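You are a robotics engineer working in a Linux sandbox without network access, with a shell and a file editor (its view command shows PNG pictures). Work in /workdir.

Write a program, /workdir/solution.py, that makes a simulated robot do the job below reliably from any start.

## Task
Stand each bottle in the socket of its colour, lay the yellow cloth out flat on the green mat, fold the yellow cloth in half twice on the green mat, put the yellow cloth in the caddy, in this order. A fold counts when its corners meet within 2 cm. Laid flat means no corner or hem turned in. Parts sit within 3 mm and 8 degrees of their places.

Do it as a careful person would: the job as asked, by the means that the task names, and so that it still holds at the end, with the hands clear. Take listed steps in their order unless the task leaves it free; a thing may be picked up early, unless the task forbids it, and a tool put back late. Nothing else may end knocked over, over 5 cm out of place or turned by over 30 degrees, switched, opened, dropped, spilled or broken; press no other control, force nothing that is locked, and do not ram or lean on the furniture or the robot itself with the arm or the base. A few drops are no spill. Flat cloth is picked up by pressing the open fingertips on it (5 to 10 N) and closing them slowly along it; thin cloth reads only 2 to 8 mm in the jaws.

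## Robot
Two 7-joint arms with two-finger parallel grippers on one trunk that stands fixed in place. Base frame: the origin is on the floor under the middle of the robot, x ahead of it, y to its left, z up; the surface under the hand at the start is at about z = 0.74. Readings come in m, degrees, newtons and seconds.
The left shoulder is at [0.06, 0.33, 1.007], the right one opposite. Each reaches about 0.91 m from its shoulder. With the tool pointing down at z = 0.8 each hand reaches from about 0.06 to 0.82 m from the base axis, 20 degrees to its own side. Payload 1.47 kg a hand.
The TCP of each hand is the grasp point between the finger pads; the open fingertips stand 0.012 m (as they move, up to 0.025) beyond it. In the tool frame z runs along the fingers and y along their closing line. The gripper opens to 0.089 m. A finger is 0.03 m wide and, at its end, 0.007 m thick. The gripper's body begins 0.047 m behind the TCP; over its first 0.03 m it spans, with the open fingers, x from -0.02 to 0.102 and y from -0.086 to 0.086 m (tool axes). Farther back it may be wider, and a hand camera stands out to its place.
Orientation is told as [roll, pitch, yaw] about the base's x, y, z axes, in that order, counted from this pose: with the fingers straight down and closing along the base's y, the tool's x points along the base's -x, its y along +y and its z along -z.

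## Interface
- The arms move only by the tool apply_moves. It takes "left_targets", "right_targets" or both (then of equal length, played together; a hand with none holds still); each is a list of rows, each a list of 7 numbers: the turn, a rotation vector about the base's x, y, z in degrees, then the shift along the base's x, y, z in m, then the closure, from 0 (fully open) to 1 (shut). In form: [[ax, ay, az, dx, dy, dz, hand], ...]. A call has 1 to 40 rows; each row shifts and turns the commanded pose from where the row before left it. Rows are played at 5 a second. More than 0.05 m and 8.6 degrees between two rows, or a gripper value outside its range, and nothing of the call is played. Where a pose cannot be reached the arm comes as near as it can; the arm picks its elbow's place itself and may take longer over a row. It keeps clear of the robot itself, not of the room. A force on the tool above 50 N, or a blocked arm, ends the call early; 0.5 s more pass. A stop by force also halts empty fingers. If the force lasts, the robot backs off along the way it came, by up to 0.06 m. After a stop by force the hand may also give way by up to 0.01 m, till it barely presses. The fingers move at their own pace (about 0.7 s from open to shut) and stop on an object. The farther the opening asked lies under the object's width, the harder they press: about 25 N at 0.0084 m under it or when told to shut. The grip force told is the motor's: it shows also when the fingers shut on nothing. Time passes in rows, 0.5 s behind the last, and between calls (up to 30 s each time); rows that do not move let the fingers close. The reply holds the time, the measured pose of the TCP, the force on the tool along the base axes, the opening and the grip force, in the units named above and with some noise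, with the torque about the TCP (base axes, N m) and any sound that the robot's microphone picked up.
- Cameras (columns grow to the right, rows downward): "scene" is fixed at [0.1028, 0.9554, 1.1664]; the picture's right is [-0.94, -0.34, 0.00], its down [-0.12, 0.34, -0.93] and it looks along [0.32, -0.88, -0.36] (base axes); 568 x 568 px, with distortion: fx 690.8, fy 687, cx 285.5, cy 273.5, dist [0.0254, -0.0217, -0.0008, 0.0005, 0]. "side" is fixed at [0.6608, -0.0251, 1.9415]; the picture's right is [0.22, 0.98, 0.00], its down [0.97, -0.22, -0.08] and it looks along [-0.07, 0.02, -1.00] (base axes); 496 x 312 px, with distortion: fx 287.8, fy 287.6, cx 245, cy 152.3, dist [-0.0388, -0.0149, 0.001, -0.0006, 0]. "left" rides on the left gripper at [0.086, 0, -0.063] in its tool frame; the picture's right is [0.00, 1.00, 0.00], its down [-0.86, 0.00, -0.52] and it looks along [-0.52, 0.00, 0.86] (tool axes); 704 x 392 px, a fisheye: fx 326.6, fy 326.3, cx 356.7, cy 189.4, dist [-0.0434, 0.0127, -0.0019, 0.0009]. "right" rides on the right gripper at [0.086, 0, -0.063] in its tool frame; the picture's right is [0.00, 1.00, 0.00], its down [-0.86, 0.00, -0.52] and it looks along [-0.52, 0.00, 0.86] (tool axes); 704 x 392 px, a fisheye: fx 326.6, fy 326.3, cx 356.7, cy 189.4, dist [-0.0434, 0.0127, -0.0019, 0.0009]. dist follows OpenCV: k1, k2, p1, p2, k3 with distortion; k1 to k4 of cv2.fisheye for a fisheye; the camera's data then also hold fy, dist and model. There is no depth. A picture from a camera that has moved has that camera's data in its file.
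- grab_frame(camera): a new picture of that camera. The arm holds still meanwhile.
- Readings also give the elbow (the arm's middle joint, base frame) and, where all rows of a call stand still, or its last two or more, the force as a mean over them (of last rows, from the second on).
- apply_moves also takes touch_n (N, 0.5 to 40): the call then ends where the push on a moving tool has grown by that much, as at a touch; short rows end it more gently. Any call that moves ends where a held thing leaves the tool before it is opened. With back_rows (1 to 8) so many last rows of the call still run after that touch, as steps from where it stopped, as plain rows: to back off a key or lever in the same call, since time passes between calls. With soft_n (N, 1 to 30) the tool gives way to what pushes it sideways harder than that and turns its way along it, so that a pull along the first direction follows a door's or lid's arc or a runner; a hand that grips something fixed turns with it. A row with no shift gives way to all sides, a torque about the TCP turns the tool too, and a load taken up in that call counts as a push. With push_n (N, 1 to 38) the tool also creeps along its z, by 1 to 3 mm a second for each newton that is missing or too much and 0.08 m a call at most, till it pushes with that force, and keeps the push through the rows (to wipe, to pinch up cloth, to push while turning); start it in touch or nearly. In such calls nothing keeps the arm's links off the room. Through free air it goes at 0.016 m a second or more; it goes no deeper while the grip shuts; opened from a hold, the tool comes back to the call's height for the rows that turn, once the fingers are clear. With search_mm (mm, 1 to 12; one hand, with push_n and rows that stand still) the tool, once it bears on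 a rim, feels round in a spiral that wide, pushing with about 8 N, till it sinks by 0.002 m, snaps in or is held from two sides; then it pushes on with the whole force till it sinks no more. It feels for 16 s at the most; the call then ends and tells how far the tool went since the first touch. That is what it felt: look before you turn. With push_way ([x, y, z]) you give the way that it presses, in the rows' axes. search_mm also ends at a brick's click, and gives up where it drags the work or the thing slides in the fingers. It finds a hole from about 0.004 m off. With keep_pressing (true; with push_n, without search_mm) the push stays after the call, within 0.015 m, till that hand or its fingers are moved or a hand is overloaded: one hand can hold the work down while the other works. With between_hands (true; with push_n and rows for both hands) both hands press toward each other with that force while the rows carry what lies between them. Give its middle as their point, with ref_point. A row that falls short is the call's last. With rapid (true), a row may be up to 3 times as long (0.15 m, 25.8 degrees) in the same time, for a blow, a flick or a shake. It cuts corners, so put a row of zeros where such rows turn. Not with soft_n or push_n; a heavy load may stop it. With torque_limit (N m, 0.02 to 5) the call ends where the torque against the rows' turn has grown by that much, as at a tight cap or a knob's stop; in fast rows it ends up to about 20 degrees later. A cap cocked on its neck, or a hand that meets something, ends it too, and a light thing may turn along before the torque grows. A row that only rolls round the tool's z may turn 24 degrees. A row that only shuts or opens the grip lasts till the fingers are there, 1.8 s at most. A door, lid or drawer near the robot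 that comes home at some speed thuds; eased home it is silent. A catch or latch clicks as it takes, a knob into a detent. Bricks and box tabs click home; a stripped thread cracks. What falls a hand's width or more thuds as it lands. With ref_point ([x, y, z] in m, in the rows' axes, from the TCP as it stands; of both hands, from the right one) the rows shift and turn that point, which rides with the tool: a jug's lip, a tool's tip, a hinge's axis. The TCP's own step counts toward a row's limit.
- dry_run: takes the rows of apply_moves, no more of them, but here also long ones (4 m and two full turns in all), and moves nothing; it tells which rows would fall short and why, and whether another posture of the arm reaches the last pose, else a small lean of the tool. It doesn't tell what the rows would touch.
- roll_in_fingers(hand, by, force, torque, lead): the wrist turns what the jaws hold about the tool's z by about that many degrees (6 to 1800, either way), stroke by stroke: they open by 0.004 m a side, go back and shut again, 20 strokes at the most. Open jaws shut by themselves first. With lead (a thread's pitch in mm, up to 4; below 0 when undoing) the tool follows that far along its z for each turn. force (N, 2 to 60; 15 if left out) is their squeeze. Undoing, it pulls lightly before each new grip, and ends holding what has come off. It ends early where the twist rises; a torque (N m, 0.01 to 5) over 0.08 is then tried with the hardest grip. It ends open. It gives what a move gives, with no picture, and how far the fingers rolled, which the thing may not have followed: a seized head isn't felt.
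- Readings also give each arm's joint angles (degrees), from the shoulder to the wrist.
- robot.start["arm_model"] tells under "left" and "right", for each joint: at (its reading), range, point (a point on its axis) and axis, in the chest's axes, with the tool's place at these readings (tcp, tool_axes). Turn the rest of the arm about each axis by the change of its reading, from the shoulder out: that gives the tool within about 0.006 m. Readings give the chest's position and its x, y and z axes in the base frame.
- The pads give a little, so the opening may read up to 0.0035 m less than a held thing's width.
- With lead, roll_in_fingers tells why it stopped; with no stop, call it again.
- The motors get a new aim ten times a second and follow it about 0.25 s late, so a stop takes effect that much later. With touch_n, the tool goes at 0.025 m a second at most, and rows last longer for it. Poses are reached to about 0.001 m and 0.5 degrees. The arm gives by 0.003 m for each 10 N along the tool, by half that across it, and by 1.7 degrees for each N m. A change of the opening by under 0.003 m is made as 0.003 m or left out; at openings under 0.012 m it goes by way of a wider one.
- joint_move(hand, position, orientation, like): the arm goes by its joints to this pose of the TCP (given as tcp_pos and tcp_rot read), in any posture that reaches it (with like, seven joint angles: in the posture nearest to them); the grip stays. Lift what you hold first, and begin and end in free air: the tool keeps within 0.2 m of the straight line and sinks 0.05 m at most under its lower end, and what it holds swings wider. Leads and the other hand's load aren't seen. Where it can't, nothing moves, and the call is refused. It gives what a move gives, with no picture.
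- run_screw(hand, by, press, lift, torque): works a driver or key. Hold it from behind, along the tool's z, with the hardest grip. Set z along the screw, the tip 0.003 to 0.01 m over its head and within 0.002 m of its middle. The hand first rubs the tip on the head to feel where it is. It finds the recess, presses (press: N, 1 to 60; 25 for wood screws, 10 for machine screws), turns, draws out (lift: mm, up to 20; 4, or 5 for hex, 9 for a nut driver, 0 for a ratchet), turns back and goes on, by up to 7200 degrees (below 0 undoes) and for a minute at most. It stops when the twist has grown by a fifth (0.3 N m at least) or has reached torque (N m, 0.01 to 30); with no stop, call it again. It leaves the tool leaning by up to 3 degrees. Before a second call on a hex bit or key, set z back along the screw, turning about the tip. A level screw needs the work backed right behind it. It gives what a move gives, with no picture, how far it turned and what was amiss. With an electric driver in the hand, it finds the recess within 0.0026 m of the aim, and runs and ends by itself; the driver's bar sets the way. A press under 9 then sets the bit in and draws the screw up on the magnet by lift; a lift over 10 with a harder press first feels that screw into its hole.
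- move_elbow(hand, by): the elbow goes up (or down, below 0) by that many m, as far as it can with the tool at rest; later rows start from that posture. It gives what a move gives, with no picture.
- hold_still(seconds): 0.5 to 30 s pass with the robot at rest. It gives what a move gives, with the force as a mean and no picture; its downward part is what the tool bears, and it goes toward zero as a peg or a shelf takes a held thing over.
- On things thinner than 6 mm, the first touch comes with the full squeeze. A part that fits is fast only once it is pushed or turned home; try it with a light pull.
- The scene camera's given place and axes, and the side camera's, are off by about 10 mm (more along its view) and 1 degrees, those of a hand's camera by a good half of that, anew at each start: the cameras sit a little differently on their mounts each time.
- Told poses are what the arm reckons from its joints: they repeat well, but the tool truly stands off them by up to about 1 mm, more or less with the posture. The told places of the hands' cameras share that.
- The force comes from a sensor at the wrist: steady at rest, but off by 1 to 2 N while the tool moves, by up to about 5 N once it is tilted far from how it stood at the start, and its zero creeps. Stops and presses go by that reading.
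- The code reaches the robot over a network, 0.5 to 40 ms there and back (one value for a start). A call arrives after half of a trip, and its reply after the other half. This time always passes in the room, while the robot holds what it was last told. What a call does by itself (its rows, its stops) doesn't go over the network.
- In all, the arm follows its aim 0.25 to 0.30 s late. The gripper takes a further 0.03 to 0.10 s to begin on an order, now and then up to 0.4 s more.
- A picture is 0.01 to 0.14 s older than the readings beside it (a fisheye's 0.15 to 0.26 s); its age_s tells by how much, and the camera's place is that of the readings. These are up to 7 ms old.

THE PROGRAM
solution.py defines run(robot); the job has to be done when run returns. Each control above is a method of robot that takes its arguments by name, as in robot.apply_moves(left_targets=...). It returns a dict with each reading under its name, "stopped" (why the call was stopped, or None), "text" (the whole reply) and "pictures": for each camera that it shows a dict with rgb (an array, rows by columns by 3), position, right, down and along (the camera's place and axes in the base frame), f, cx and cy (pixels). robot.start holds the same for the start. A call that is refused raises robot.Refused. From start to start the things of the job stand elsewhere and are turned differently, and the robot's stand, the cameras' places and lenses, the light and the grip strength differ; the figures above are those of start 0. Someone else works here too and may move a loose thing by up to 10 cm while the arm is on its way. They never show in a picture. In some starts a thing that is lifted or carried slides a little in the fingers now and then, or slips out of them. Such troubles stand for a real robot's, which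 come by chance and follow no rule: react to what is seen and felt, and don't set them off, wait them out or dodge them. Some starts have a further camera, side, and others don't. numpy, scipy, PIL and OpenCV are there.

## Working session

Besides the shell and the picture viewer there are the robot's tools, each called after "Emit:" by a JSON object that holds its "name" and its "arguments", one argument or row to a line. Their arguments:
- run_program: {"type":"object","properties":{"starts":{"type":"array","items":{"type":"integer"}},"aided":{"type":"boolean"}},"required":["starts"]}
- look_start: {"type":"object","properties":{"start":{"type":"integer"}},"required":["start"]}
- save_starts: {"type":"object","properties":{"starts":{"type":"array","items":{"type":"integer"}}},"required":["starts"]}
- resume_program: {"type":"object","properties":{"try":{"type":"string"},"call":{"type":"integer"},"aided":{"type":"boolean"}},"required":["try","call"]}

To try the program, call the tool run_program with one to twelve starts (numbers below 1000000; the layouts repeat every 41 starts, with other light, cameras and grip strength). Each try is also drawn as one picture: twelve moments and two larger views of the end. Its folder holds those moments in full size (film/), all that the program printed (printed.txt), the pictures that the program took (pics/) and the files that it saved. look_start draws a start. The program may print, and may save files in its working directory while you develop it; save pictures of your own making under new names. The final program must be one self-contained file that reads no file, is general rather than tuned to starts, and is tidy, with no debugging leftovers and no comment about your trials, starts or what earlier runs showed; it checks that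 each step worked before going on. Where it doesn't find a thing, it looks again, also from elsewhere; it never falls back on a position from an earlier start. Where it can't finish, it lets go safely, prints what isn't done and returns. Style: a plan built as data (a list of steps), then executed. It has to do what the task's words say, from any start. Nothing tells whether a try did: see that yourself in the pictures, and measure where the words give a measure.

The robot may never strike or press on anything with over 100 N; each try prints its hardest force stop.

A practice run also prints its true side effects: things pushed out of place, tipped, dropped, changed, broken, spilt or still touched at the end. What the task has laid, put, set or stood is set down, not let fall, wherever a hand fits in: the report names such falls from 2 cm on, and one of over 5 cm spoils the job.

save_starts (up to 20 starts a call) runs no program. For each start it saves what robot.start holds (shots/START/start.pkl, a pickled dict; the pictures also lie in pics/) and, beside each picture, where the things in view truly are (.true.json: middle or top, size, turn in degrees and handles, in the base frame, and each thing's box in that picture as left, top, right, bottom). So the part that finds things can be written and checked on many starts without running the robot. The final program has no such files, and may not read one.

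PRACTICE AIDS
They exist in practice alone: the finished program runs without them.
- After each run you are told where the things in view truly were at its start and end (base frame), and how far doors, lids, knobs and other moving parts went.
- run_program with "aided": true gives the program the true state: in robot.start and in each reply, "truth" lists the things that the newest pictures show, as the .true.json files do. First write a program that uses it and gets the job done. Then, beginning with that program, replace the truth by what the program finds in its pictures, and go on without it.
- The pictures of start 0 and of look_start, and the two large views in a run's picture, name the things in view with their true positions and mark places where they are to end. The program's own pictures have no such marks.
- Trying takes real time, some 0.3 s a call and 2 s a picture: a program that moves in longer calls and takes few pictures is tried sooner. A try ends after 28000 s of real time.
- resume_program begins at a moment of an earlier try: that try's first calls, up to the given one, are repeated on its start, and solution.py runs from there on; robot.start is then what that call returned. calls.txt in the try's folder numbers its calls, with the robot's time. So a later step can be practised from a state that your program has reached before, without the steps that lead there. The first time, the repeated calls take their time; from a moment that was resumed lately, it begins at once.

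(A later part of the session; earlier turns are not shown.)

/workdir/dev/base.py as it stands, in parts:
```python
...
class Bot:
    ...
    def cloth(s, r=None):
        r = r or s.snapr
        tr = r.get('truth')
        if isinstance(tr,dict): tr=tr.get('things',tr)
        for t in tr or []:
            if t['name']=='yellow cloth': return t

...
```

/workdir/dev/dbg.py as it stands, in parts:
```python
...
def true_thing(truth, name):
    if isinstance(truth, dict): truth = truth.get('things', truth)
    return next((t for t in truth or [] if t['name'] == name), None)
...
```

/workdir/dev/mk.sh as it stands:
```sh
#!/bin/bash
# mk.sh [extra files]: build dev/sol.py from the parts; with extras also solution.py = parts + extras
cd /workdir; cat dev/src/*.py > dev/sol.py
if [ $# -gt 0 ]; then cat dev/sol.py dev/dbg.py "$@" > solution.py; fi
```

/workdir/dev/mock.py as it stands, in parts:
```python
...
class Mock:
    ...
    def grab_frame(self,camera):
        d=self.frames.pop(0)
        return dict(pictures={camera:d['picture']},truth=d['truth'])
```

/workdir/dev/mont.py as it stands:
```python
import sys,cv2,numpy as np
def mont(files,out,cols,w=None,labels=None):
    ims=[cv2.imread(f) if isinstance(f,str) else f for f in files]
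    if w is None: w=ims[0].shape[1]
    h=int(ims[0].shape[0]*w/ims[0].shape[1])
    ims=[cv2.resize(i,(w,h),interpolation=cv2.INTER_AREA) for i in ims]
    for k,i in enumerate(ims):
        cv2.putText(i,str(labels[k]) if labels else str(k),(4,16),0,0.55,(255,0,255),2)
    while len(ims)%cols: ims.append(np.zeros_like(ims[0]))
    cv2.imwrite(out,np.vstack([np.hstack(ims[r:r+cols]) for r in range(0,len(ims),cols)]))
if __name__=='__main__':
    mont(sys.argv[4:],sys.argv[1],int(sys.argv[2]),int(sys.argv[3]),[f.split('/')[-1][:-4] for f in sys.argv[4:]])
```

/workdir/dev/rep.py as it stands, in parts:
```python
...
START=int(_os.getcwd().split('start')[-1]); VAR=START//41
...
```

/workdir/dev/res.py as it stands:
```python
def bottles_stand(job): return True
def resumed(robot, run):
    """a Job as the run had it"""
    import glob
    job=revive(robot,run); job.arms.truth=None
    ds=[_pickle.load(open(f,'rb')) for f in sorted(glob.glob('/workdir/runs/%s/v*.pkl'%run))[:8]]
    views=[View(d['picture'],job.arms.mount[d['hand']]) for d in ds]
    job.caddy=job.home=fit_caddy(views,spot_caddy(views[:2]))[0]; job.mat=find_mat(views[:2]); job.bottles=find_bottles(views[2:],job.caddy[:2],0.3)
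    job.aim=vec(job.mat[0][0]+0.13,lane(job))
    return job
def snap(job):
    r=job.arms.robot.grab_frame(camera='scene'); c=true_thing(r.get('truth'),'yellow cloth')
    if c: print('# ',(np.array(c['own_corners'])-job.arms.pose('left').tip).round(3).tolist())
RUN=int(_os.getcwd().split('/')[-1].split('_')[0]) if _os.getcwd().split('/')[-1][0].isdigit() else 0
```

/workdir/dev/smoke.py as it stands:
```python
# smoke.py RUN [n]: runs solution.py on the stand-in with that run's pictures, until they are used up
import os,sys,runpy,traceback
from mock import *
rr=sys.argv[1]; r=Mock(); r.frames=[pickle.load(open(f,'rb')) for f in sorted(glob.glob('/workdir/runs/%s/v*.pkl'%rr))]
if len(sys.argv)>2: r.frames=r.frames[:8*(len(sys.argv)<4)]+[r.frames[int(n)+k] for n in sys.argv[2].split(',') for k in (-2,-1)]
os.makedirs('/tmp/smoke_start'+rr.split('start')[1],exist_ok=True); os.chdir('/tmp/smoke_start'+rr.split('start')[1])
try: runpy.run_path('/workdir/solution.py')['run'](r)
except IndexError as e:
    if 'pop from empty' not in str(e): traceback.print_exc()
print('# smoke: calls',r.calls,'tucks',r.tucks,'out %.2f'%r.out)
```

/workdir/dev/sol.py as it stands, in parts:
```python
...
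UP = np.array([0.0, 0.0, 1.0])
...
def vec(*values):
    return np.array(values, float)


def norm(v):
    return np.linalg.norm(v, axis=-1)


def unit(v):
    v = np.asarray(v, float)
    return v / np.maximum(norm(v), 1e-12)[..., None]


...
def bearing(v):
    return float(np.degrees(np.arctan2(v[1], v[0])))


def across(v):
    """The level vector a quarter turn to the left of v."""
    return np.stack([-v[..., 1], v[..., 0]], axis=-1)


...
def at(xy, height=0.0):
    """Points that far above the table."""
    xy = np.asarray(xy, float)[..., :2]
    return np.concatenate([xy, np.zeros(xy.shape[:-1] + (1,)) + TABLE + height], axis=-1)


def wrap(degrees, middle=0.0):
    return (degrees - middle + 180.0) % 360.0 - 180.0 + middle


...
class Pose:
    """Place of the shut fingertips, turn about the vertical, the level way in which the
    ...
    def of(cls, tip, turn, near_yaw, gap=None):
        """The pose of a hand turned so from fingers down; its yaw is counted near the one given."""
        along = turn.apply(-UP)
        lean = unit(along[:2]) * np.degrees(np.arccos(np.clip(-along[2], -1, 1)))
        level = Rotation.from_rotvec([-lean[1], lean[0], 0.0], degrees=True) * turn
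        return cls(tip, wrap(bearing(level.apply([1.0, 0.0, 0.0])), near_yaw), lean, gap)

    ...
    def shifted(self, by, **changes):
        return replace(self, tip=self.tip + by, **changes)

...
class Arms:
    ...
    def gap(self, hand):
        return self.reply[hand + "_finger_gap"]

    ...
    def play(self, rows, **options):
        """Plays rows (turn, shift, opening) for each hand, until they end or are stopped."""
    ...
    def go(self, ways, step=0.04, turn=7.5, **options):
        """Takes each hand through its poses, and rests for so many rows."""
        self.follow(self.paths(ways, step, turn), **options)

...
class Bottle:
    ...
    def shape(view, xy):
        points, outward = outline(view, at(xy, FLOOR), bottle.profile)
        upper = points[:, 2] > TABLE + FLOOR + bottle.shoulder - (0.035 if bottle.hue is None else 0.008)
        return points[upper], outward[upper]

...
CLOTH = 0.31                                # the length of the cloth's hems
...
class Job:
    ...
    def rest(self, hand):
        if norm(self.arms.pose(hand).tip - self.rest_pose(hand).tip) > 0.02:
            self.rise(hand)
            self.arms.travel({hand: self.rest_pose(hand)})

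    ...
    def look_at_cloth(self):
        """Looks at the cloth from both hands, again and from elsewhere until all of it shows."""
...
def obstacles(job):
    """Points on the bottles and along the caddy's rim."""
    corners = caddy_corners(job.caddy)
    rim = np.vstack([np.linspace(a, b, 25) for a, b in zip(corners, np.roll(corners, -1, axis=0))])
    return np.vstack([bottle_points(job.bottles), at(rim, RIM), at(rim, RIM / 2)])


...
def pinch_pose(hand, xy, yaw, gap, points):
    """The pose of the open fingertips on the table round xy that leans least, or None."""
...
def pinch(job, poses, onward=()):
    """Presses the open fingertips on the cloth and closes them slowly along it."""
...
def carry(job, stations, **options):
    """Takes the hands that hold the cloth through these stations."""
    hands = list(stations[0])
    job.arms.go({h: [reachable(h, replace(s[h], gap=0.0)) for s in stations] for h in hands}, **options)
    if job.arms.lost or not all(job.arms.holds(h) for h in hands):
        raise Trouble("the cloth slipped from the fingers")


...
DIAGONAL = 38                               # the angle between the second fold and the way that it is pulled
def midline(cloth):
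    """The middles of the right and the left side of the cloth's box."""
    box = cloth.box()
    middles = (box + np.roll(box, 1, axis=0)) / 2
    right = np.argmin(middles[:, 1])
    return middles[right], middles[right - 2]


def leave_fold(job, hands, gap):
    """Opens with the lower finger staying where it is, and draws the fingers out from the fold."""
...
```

View /workdir/dev/m1.png

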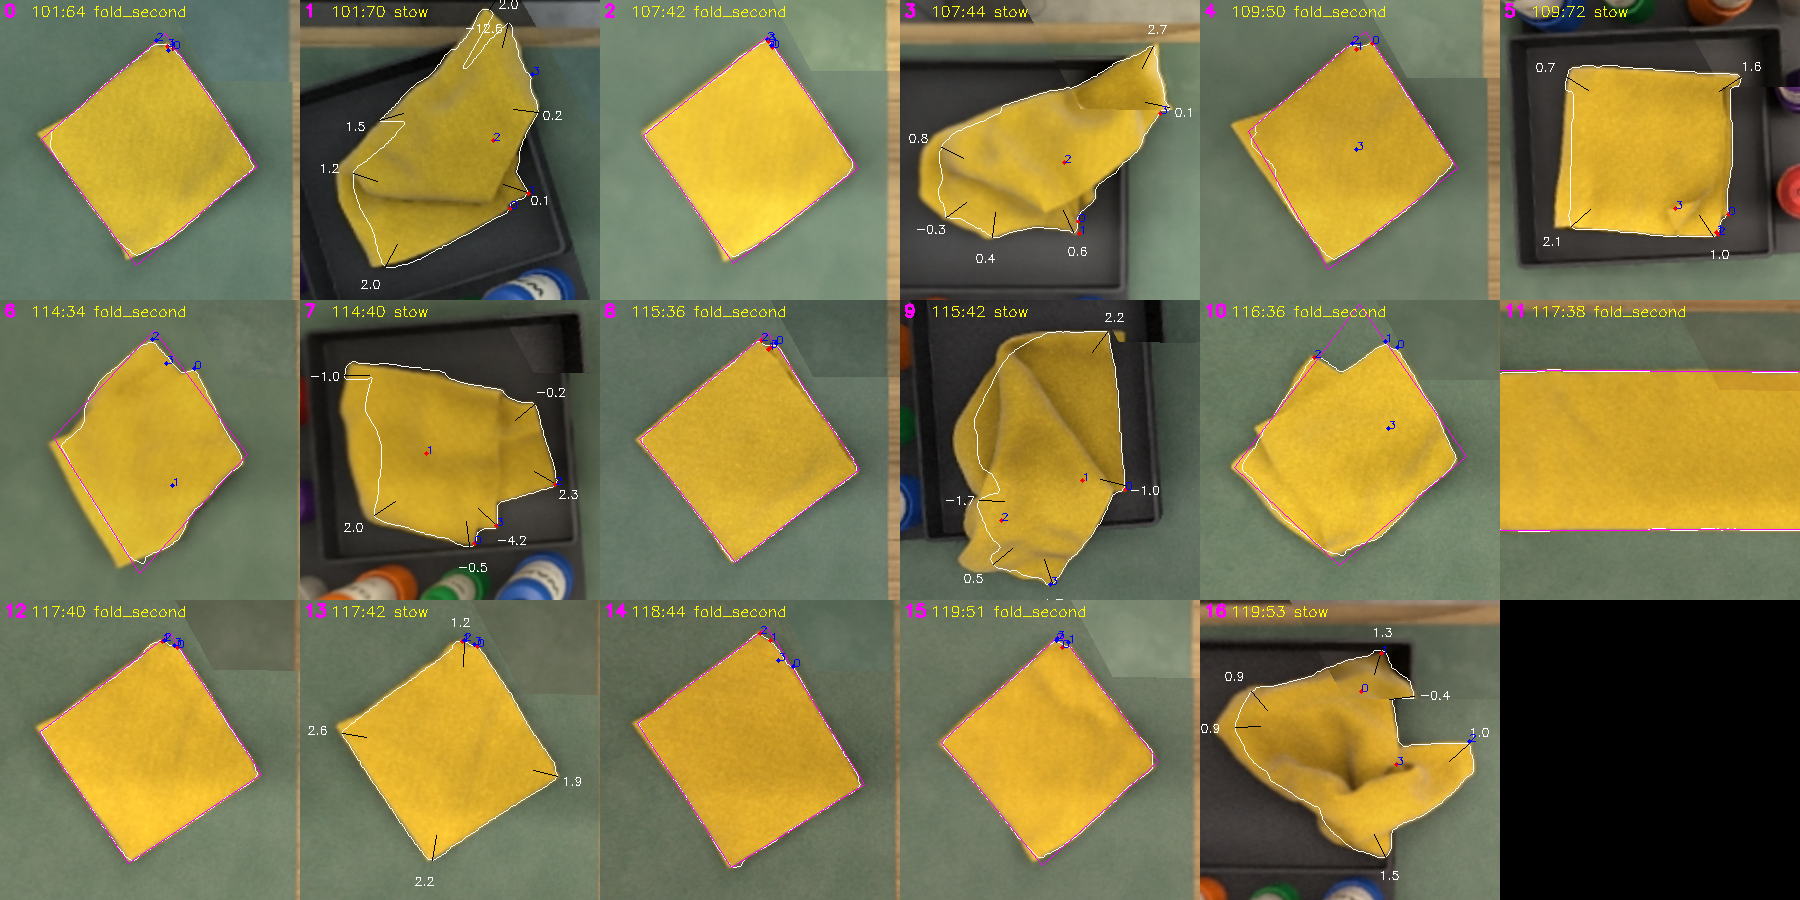

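```bash
cd /workdir/dev; cat > v4.py <<'E'
def corners_now(job):
    r=job.arms.robot.grab_frame(camera='scene'); c=true_thing(r.get('truth'),'yellow cloth')
    return None if not c else np.array(c['own_corners'])
def snap(job,tag,hand='left'):
    k=corners_now(job); p=job.arms.pose(hand)
    if k is not None: print('# ',tag,'g%.1f'%(job.arms.gap(hand)*1000),*[','.join('%d'%round(1000*x) for x in c-p.tip) for c in k],'D%d'%(1000*norm(k[:,None]-k).max()))
LAYS=[((-0.055,0.22,0),(-0.05,0.13,0),(0.01,0.055,20)),
      ((-0.085,0.23,25),(-0.085,0.14,25),(-0.04,0.09,25),(0.01,0.045,30))]
def fold_test(job,lays):
    arms,(right,left)=job.arms,midline(job.cloth); forward=-across(unit(left-right))
    job.rest('right')
    pose=pinch_pose("left",(left+right)/2+(CLOTH/4-0.021)*forward,bearing(forward)+180,0.058,obstacles(job))
    pinch(job,{'left':pose}); snap(job,'pinch')
    carry(job,[{"left":pose.shifted(0.23*UP,lean=DIAGONAL*forward)}],step=0.02)
    near,y=job.mat[0][0],job.mat[1][1]-0.15; job.aim=vec(near+0.15,y)
    st=lambda x,h,l:{"left":Pose.of(at((near+x,y),h),Rotation.from_euler("zxy",(90,-DIAGONAL,l),degrees=True),90)}
    for i,lay in enumerate(lays):
        if i: carry(job,[st(0.17,0.23,0)],step=0.02)
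        carry(job,[st(*lay[0])],step=0.02); snap(job,'top')
        carry(job,[st(*lay[1])],step=0.02); snap(job,'low')
        carry(job,[st(*s) for s in (*lay[2:],(0.07,0.028,35),(0.25,0.02,35))],step=0.02); snap(job,'laid')
    leave_fold(job,['left'],0.03)
def move_test(job,s=0.065,gap=0.07):
    arms,box=job.arms,job.cloth.box(); k=np.argmin(box[:,0]); out=unit(box[k]-box[k-2]); xy=box[k]-s*out
    job.rest('right')
    pose=pinch_pose('left',xy,wrap(bearing(out)-90,180),gap,obstacles(job))
    pinch(job,{'left':pose}); snap(job,'pinch')
    carry(job,[{'left':pose.shifted(vec(*(-0.06*out),0.1))},{'left':pose.shifted(vec(*(-0.12*out),0.27))}],step=0.02); snap(job,'hang')
    carry(job,[{'left':pose.shifted(vec(*(-d*out),h))} for d,h in ((0.13,0.15),(0.09,0.11),(0.0,0.04),(0.0,0.02))],step=0.015); snap(job,'down')
    arms.go({'left':pose.shifted(0.008*UP,gap=0.0)},step=0.004,touch_n=3)
    arms.play({'left':[[0]*7]*2+[[0]*6+[g] for g in np.arange(0.02,gap+0.005,0.004)]},push_n=5,push_way=[0,0,-1]); snap(job,'open')
    arms.go({'left':arms.pose('left').shifted(0.06*UP)},step=0.02)
def run(robot):
    job=resumed(robot,'045_start%d'%START); job.look_at_cloth(); LAST[0]='fold_second'
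    fold_test(job,LAYS); job.look_at_cloth(); LAST[0]='stow'
    move_test(job); job.look_at_cloth()
E
cd ..; dev/mk.sh dev/rep.py dev/res.py dev/v4.py; cd dev; sed -i "s/        d=self.frames.pop(0)/        if camera=='scene': return {}\n        d=self.frames.pop(0)/" mock.py; python3 smoke.py 045_start83 14,16,16 x 2>&1 | tail
```

```text
# look 2 start A0.53 |0.50 z 8 8 9 1 t0
# look 4 fold_second A0.29 box 148 157 176 188 f19 |0.28 z 4 1 1 4 d 40 xy 40 t0
# look 6 stow A0.29 box 148 157 176 188 f19 |0.28 z 4 1 1 4 d 40 xy 40 t0
# smoke: calls 32 tucks 2 out 0.44
```

Emit:
{"name": "resume_program", "arguments": {
  "try": "runs/045_start44",
  "call": 68,
  "aided": true
}}

```text
start 44: the program ran to its end; ended at 241 s after 50 calls; force stops 0; side effects: none; picture: runs/056_start44/film.png
truly, at the start (base frame, m): bike wash bottle middle [0.318, -0.117, 0.803], turned -110.0 degrees; wet lube bottle middle [0.31, -0.039, 0.799], turned -97.0 degrees; chain cleaner bottle middle [0.32, 0.035, 0.798], turned -84.0 degrees; dry lube bottle middle [0.422, 0.037, 0.799], turned -70.0 degrees; frame polish bottle middle [0.415, -0.035, 0.794], turned -70.0 degrees; tyre sealant bottle middle [0.424, -0.115, 0.801], turned -70.0 degrees; yellow cloth middle [0.466, 0.319, 0.761], its own corners [[0.502, 0.196, 0.743], [0.498, 0.315, 0.741], [0.348, 0.428, 0.741], [0.551, 0.316, 0.746]], 30% lying open; green mat top [0.51, 0.125, 0.74], turned -90.0 degrees; caddy top [0.375, -0.041, 0.744], turned -90.0 degrees; folded red jersey middle [0.405, -0.375, 0.771], turned -89.0 degrees; folded red jersey middle [0.415, -0.371, 0.75], turned -91.0 degrees; care caddy middle [0.41, -0.075, 0.755], turned -90.0 degrees
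truly, at the end (base frame, m): bike wash bottle middle [0.318, -0.117, 0.803], turned -110.0 degrees; wet lube bottle middle [0.31, -0.039, 0.799], turned -97.0 degrees; chain cleaner bottle middle [0.32, 0.035, 0.798], turned -84.0 degrees; dry lube bottle middle [0.422, 0.037, 0.799], turned -70.0 degrees; frame polish bottle middle [0.415, -0.035, 0.794], turned -70.0 degrees; tyre sealant bottle middle [0.424, -0.115, 0.801], turned -70.0 degrees; yellow cloth middle [0.437, 0.369, 0.752], its own corners [[0.312, 0.372, 0.746], [0.438, 0.409, 0.741], [0.43, 0.386, 0.741], [0.297, 0.361, 0.746]], 32% lying open; green mat top [0.51, 0.125, 0.74], turned -90.0 degrees; caddy top [0.375, -0.041, 0.744], turned -90.0 degrees; new bearing middle [0.538, 0.613, 0.762], turned -90.0 degrees; scrap tin middle [0.625, 0.575, 0.754], turned -90.0 degrees; care caddy middle [0.41, -0.075, 0.755], turned -90.0 degrees
# look 2 start A0.53 |0.53 z 8 9 9 1 t146
#  pinch g5.9 -109,-153,7 -112,146,7 -113,152,7 -111,-144,0 D305
#  top g3.7 -28,39,-195 0,33,-195 -5,23,-201 -27,21,-194 D29
#  low g3.7 -19,41,-196 5,34,-194 4,24,-201 -18,21,-195 D29
#  laid g3.7 -187,34,-8 -188,27,-19 -191,18,-19 -188,15,-7 D19
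#  top g3.7 -36,38,-191 -17,39,-196 -17,28,-202 -31,19,-195 D24
#  low g3.7 -50,34,-137 -22,37,-139 -16,27,-139 -35,14,-136 D34
#  laid g3.7 -182,22,1 -190,30,-14 -190,21,-14 -185,6,1 D28
# look 4 fold_second A0.27 box 152 156 168 171 f13 |0.28 z 20 5 5 21 d 29 xy 25 t201
#  pinch g6.7 -13,1,-2 -28,8,-3 -26,0,-3 -25,-9,-1 D17
#  hang g3.7 -8,3,-19 -31,18,-214 -23,8,-222 -22,-8,-32 D203
#  down g3.7 -10,2,-18 79,43,-19 70,19,-19 -28,-7,-19 D118
#  open g72.9 -47,6,7 79,45,6 71,21,6 -62,-5,6 D149
# look 6 stow A0.31 box 98 160 237 243 f28 |0.32 z 6 1 1 6 d 149 xy 149 t241
```

Emit:
{"name": "resume_program", "arguments": {
  "try": "runs/045_start83",
  "call": 75,
  "aided": true
}}

```text
start 83: the program ran to its end; ended at 247 s after 54 calls; force stops 0; side effects: none; picture: runs/057_start83/film.png
truly, at the start (base frame, m): bike wash bottle middle [0.368, -0.117, 0.803], turned -110.0 degrees; wet lube bottle middle [0.36, -0.039, 0.799], turned -97.0 degrees; chain cleaner bottle middle [0.37, 0.035, 0.798], turned -84.0 degrees; dry lube bottle middle [0.472, 0.037, 0.799], turned -70.0 degrees; frame polish bottle middle [0.465, -0.035, 0.794], turned -70.0 degrees; tyre sealant bottle middle [0.474, -0.115, 0.801], turned -70.0 degrees; yellow cloth middle [0.503, 0.299, 0.76], its own corners [[0.525, 0.154, 0.741], [0.514, 0.3, 0.741], [0.388, 0.401, 0.741], [0.598, 0.312, 0.741]], 30% lying open; green mat top [0.56, 0.125, 0.74], turned -90.0 degrees; caddy top [0.425, -0.041, 0.744], turned -90.0 degrees; folded red jersey middle [0.455, -0.375, 0.771], turned -89.0 degrees; care caddy middle [0.46, -0.075, 0.755], turned -90.0 degrees; folded red jersey middle [0.465, -0.37, 0.75], turned -91.0 degrees
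truly, at the end (base frame, m): bike wash bottle middle [0.368, -0.117, 0.803], turned -110.0 degrees; wet lube bottle middle [0.36, -0.039, 0.799], turned -97.0 degrees; chain cleaner bottle middle [0.37, 0.035, 0.798], turned -84.0 degrees; dry lube bottle middle [0.472, 0.037, 0.799], turned -70.0 degrees; frame polish bottle middle [0.465, -0.035, 0.794], turned -70.0 degrees; tyre sealant bottle middle [0.474, -0.115, 0.801], turned -70.0 degrees; yellow cloth middle [0.46, 0.359, 0.749], its own corners [[0.371, 0.394, 0.743], [0.444, 0.452, 0.742], [0.406, 0.33, 0.745], [0.362, 0.386, 0.741]], 26% lying open; green mat top [0.56, 0.125, 0.74], turned -90.0 degrees; caddy top [0.425, -0.041, 0.744], turned -90.0 degrees; new bearing middle [0.588, 0.613, 0.762], turned -90.0 degrees; scrap tin middle [0.675, 0.575, 0.754], turned -90.0 degrees; care caddy middle [0.46, -0.075, 0.755], turned -90.0 degrees
# look 2 start A0.53 |0.50 z 8 8 9 1 t151
#  pinch g6.7 -112,-155,6 -107,147,6 -108,151,7 -112,-150,-1 D306
#  top g4.0 -41,30,-196 -14,11,-194 -12,2,-200 -34,16,-197 D40
#  low g4.0 -30,34,-198 -2,20,-193 -4,9,-200 -27,19,-199 D36
#  laid g3.5 -194,33,-8 -189,27,-20 -194,20,-20 -197,27,-14 D17
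#  top g3.5 -35,35,-195 -16,15,-198 -16,5,-202 -31,15,-201 D36
#  low g3.5 -31,36,-197 -16,14,-199 -17,4,-203 -29,15,-202 D35
#  laid g3.5 -194,37,-8 -192,21,-19 -195,16,-19 -197,27,-15 D23
# look 4 fold_second A0.27 box 156 157 165 172 f12 |0.28 z 12 1 1 5 d 24 xy 21 t202
#  pinch g6.5 -17,11,-2 -16,-3,-5 -19,-9,-4 -22,3,-3 D20
#  hang g4.0 -14,9,-12 -63,51,-207 -25,-36,-33 -23,-7,-21 D205
#  down g4.0 -14,8,-11 22,84,-17 -14,-47,-19 -25,-6,-17 D135
#  open g72.5 -30,24,6 42,82,4 7,-37,4 -41,16,3 D124
# look 6 stow A0.26 box 140 155 163 184 f22 |0.26 z 3 2 5 1 d 128 xy 128 t246
```

```bash
cd /workdir; sed -n '74,140p' runs/057_start83/calls.txt | cut -c1-110; ls runs/057_start83/pics; cd dev; cat > scn.py <<'E'
import glob,cv2,sys,json,numpy as np
from mont import mont
# scn.py cols runs...: the scene pictures, cut round the yellow cloth
ims=[]
for r in sys.argv[2:]:
  for f in sorted(glob.glob('/workdir/runs/%s/pics/*scene.png'%r)):
    if '/000' in f: continue
    im=cv2.imread(f); h=cv2.cvtColor(im,cv2.COLOR_BGR2HSV); m=((abs(h[...,0].astype(int)-23)<5)&(h[...,1]>175)).astype(np.uint8)
    n,l,st,c=cv2.connectedComponentsWithStats(m); c=c[1+np.argmax(st[1:,4])] if n>1 else (284,284)
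    x,y=[int(np.clip(v-130,0,im.shape[1-i]-260)) for i,v in enumerate(c)]
    ims.append(cv2.resize(im[y:y+260,x:x+260],None,fx=1.3,fy=1.3,interpolation=cv2.INTER_CUBIC))
mont(ims,'m1.png',int(sys.argv[1]))
E
python3 scn.py 6 056_start44 057_start83
```

```text
74 145.6 s grab_frame
75 145.6 s grab_frame
76 149.5 s joint_move
77 151.4 s apply_moves
78 151.4 s grab_frame
79 151.4 s grab_frame
80 155.0 s apply_moves
81 157.1 s apply_moves
82 158.4 s apply_moves
83 159.5 s apply_moves
84 160.7 s apply_moves
85 169.2 s apply_moves
86 169.2 s grab_frame
87 172.2 s apply_moves
88 175.5 s apply_moves
89 175.5 s grab_frame
90 177.1 s apply_moves
91 177.1 s grab_frame
92 181.4 s apply_moves
93 181.4 s grab_frame
94 184.4 s apply_moves
95 187.6 s apply_moves
96 187.6 s grab_frame
97 189.2 s apply_moves
98 189.2 s grab_frame
99 194.2 s apply_moves
100 194.2 s grab_frame
101 195.1 s apply_moves
102 196.7 s apply_moves
103 197.8 s apply_moves
104 198.9 s joint_move
105 202.7 s apply_moves
106 202.7 s grab_frame
107 202.7 s grab_frame
108 203.9 s joint_move
109 207.4 s apply_moves
110 210.8 s apply_moves
111 212.1 s apply_moves
112 213.3 s apply_moves
113 214.4 s apply_moves
114 222.7 s apply_moves
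115 222.7 s grab_frame
116 226.5 s apply_moves
117 226.5 s grab_frame
118 231.5 s apply_moves
119 231.5 s grab_frame
120 233.1 s apply_moves
121 237.8 s apply_moves
122 237.8 s grab_frame
123 239.2 s apply_moves
124 240.5 s apply_moves
125 244.7 s apply_moves
126 245.7 s joint_move
127 246.8 s apply_moves
128 246.9 s grab_frame
129 246.9 s grab_frame
096_right.json
096_right.png
099_left.json
099_left.png
100_right.json
100_right.png
109_scene.json
109_scene.png
112_scene.json
112_scene.png
114_scene.json
114_scene.png
116_scene.json
116_scene.png
119_scene.json
119_scene.png
121_scene.json
121_scene.png
123_scene.json
123_scene.png
129_left.json
129_left.png
130_right.json
130_right.png
140_scene.json
140_scene.png
142_scene.json
142_scene.png
144_scene.json
144_scene.png
147_scene.json
147_scene.png
153_left.json
153_left.png
154_right.json
154_right.png
```

View /workdir/dev/m1.png

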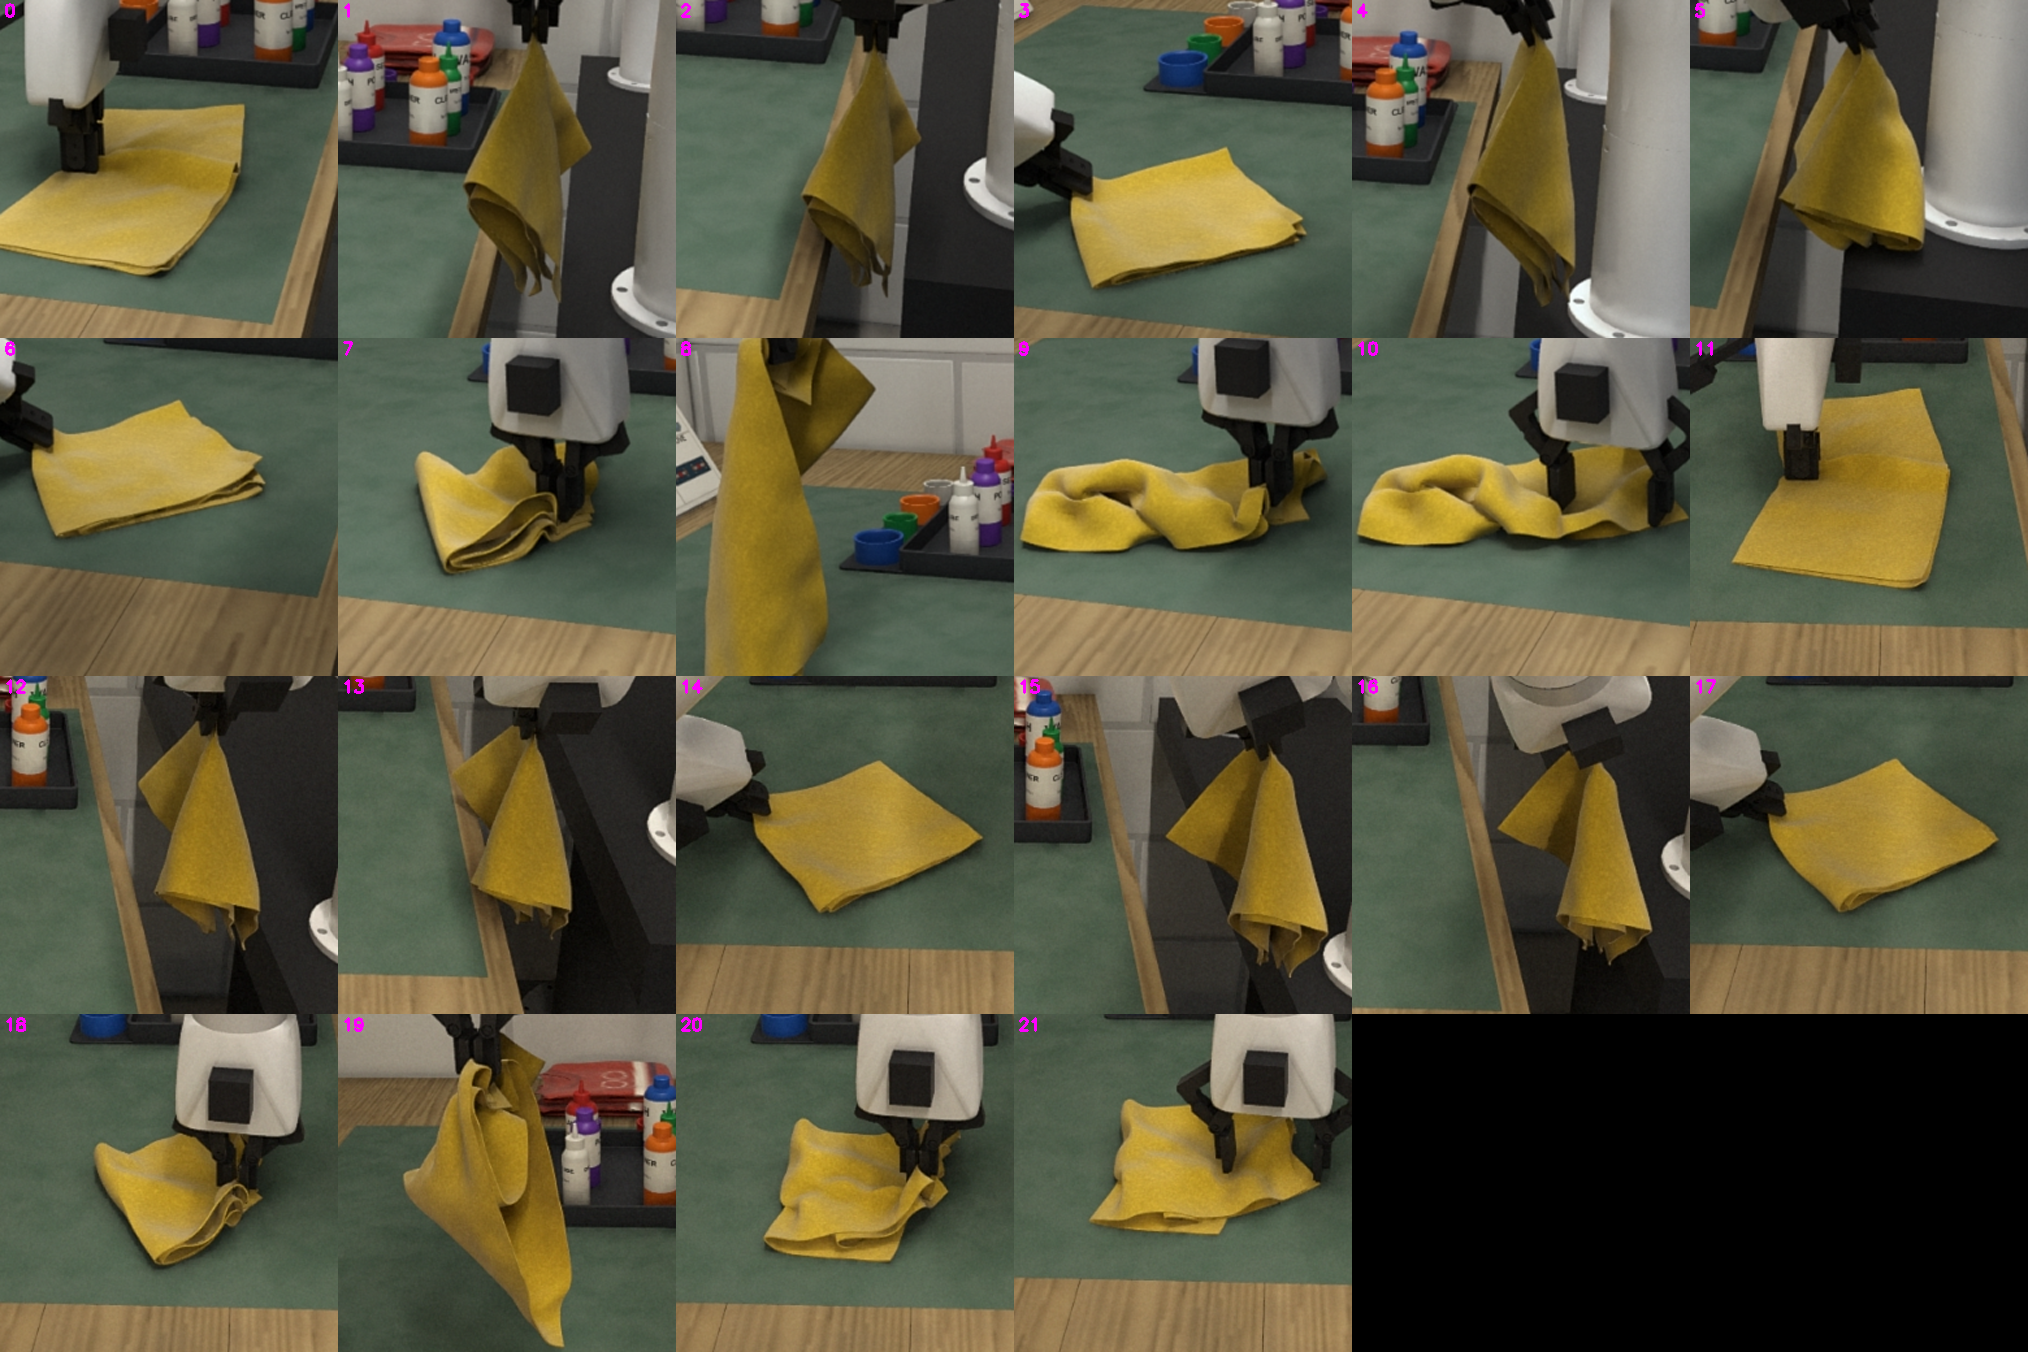

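```bash
cd /workdir; cat dev/v2.py; for r in runs/04[6-9]* runs/05[0-3]*; do echo $r; cat $r/printed.txt | cut -c1-150; done; cd dev; python3 scn.py 5 '04[6-9]*' '05[01]*'
```

```text
def turn_strip(job):
    right, left = midline(job.cloth)
    middle, slant = (left + right) / 2, bearing(left - right)
    job.rest("right")
    press(job, {"left": Pose(at(middle), slant + 90, gap=0.085)}, 4)
    job.aim = vec(job.mat[0][0] + 0.18, lane(job))
    shift = job.aim - middle
    job.arms.play({"left": [[0, 0, -1.15 * slant / 20, *(shift / 10 * (k < 10)), 0, 0.085] for k in range(20)]}, push_n=4, push_way=[0, 0, -1])
def fold_two(job):
    arms, near = job.arms, job.mat[0][0]
    right, left = midline(job.cloth)
    way = unit(left - right); rolls = {"left": 0, "right": 24}; inset = {"left": 0.026, "right": 0.030}
    poses = {h: Pose(at(end - SIDE[h] * inset[h] * way, 0.015 * np.sin(np.radians(rolls[h]))), bearing(way) - 90 + 270 * SIDE[h], -rolls[h] * SIDE[h] * way, 0.06) for h, end in zip(HANDS, (left, right))}
    pinch(job, poses)
    g=[arms.gap('left'), arms.gap('right')]; snap(job)
    span = norm(arms.pose("left").tip[:2] - arms.pose("right").tip[:2]) - 0.002
    def station(x, y, height, lean=0):
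        return {h: Pose(at((x, y + SIDE[h] * span / 2), height), 270.0 * SIDE[h], vec(-lean, -SIDE[h] * rolls[h])) for h in HANDS}
    carry(job, [{h: arms.pose(h).shifted(0.06 * UP) for h in HANDS}, station(*(left + right) / 2, 0.18)], step=0.02); snap(job)
    print('# gaps', g, arms.gap('left'), arms.gap('right'))
    carry(job, [station(near + x, lane(job) - 0.04, height, lean) for x, height, lean in LAY], step=0.025)
    snap(job)
    leave_fold(job, HANDS, 0.028, vec(0.035, 0, 0))
def snap(job): job.arms.robot.grab_frame(camera='scene')
def run(robot):
    job=resumed(robot,'045_start%d'%START); job.look_at_cloth(); LAST[0]='fold_first'
    turn_strip(job); job.look_at_cloth(); r,l=midline(job.cloth); print('# slant %.0f'%(bearing(l-r)-90))
    LAST[0]='fold_second'
    fold_two(job); job.look_at_cloth()
runs/046_start83
# look 2 start A0.53 |0.50 z 8 8 9 1 t152
#  [[-0.076, -0.143, 0.007], [-0.064, 0.131, 0.005], [-0.066, 0.139, 0.007], [-0.075, -0.139, -0.001]]
#  [[-0.083, -0.006, -0.135], [-0.043, 0.008, -0.138], [-0.065, 0.012, -0.149], [-0.068, -0.004, -0.146]]
#  [[0.002, 0.077, -0.139], [0.003, 0.04, -0.139], [0.01, 0.061, -0.15], [-0.004, 0.06, -0.15]]
#  [[0.003, 0.071, -0.141], [0.041, -0.002, -0.125], [0.035, 0.041, -0.147], [0.002, 0.054, -0.151]]
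#  [[-0.044, 0.075, -0.12], [-0.017, 0.004, -0.101], [-0.023, 0.045, -0.128], [-0.049, 0.054, -0.131]]
#  [[-0.123, 0.089, -0.044], [-0.104, 0.034, -0.06], [-0.102, 0.065, -0.067], [-0.121, 0.07, -0.059]]
#  [[-0.132, 0.092, -0.011], [-0.136, 0.039, -0.014], [-0.145, 0.069, -0.014], [-0.142, 0.074, -0.012]]
#  [[-0.155, 0.092, -0.102], [-0.16, 0.039, -0.105], [-0.169, 0.069, -0.105], [-0.165, 0.074, -0.102]]
# look 4 fold_second A0.26 box 149 156 160 167 f13 |0.26 z 4 1 1 4 d 53 xy 53 t186
runs/047_start83
# look 2 start A0.53 |0.50 z 8 8 9 1 t152
# look 4 fold_first A0.53 box 157 162 309 321 f8 |0.51 z 8 9 9 1 d 4 8 t174
# box [[0.286, 0.336], [0.358, 0.196], [0.642, 0.317], [0.579, 0.467]]
# gaps 0.0067 0.0055
#  [[-0.143, -0.04, 0.001], [0.116, 0.071, 0.001], [0.12, 0.074, 0.002], [-0.141, -0.041, -0.006]]
#  [[-0.012, 0.035, -0.146], [0.003, 0.026, -0.142], [0.027, -0.022, -0.174], [-0.033, -0.04, -0.177]]
#  [[-0.14, 0.032, -0.01], [-0.135, 0.026, -0.013], [-0.19, -0.039, -0.014], [-0.187, -0.05, 0.001]]
# look 6 fold_second A0.32 box 146 176 195 225 f66 |0.30 z 5 2 1 16 d 96 xy 96 t222
runs/048_start83
# look 2 start A0.53 |0.50 z 8 8 9 1 t151
# look 4 fold_first A0.53 box 159 159 311 319 f6 |0.51 z 8 9 9 1 d 5 8 t174
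# slant 13
# gaps [0.0035, 0.0088] 0.0035 0.004
# look 6 fold_second A0.28 box 148 153 177 183 f24 |0.27 z 7 1 1 1 d 41 xy 40 t217
runs/049_start44
# look 2 start A0.53 |0.53 z 8 9 9 1 t147
# look 4 fold_first A0.53 box 157 158 315 321 f5 |0.52 z 9 9 9 2 d 5 11 t168
# slant 12
# gaps [0.0037, 0.0041] 0.0037 0.0041
# look 6 fold_second A0.29 box 150 154 180 186 f24 |0.28 z 8 2 1 4 d 49 xy 49 t204
runs/050_start83
# look 2 start A0.53 |0.50 z 8 8 9 1 t151
#  pinch g4.0 -150,96,7 144,92,7 148,94,7 -146,96,-1
#  hang g4.0 -19,72,-158 -2,60,-157 -5,51,-165 -22,60,-164
#  edge g4.0 -27,67,-159 -15,53,-161 -19,39,-168 -32,51,-166
#  laid g4.0 -148,98,-6 -149,85,-13 -158,74,-14 -157,81,-7
# look 4 fold_second A0.28 box 151 160 169 175 f16 |0.27 z 10 2 1 8 d 29 xy 27 t183
runs/051_start83
# look 2 start A0.53 |0.50 z 8 8 9 1 t152
#  pinch g6.0 -157,116,7 149,116,6 153,118,7 -153,117,-1
#  hang g6.0 -18,27,-195 1,20,-192 3,16,-199 -13,23,-197
#  edge g4.0 -20,37,-194 1,24,-192 3,13,-197 -15,18,-196
#  laid g4.0 -96,169,-4 -102,163,-14 -112,161,-15 -111,162,-7
# look 4 fold_second A0.28 box 155 161 166 169 f15 |0.27 z 12 2 1 9 d 21 xy 18 t190
runs/052_start83
# look 2 start A0.53 |0.50 z 8 8 9 1 t152
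#  pinch g3.2 -147,71,7 142,66,6 148,67,7 -144,71,-1
#  hang g3.2 -31,40,-154 14,41,-153 -9,23,-182 -31,3,-163
#  edge g3.2 -39,40,-154 9,36,-157 -14,12,-184 -42,4,-161
#  laid g3.2 -155,47,-4 -153,47,-12 -174,34,4 -160,14,7
# look 4 fold_second A0.27 box 146 158 164 184 f13 |0.27 z 11 3 19 21 d 38 xy 34 t189
runs/053_start83
# look 2 start A0.53 |0.50 z 8 8 9 1 t151
#  pinch g8.5 -117,-146,7 -111,147,6 -112,151,7 -117,-141,-1
#  edge g4.0 -17,16,-186 46,-8,-167 42,0,-182 -14,1,-185
#  laid g4.0 -180,26,-8 -177,17,-19 -184,22,-19 -181,16,-13
# Pose(tip=array([0.5422, 0.3477, 0.7604]), yaw=np.float64(102.21508931358494), lean=array([-29.5162, -40.1541]), gap=0.0)
# look 4 fold_second A0.26 box 152 153 162 167 f12 |0.26 z 12 1 1 7 d 15 xy 10 t184
```

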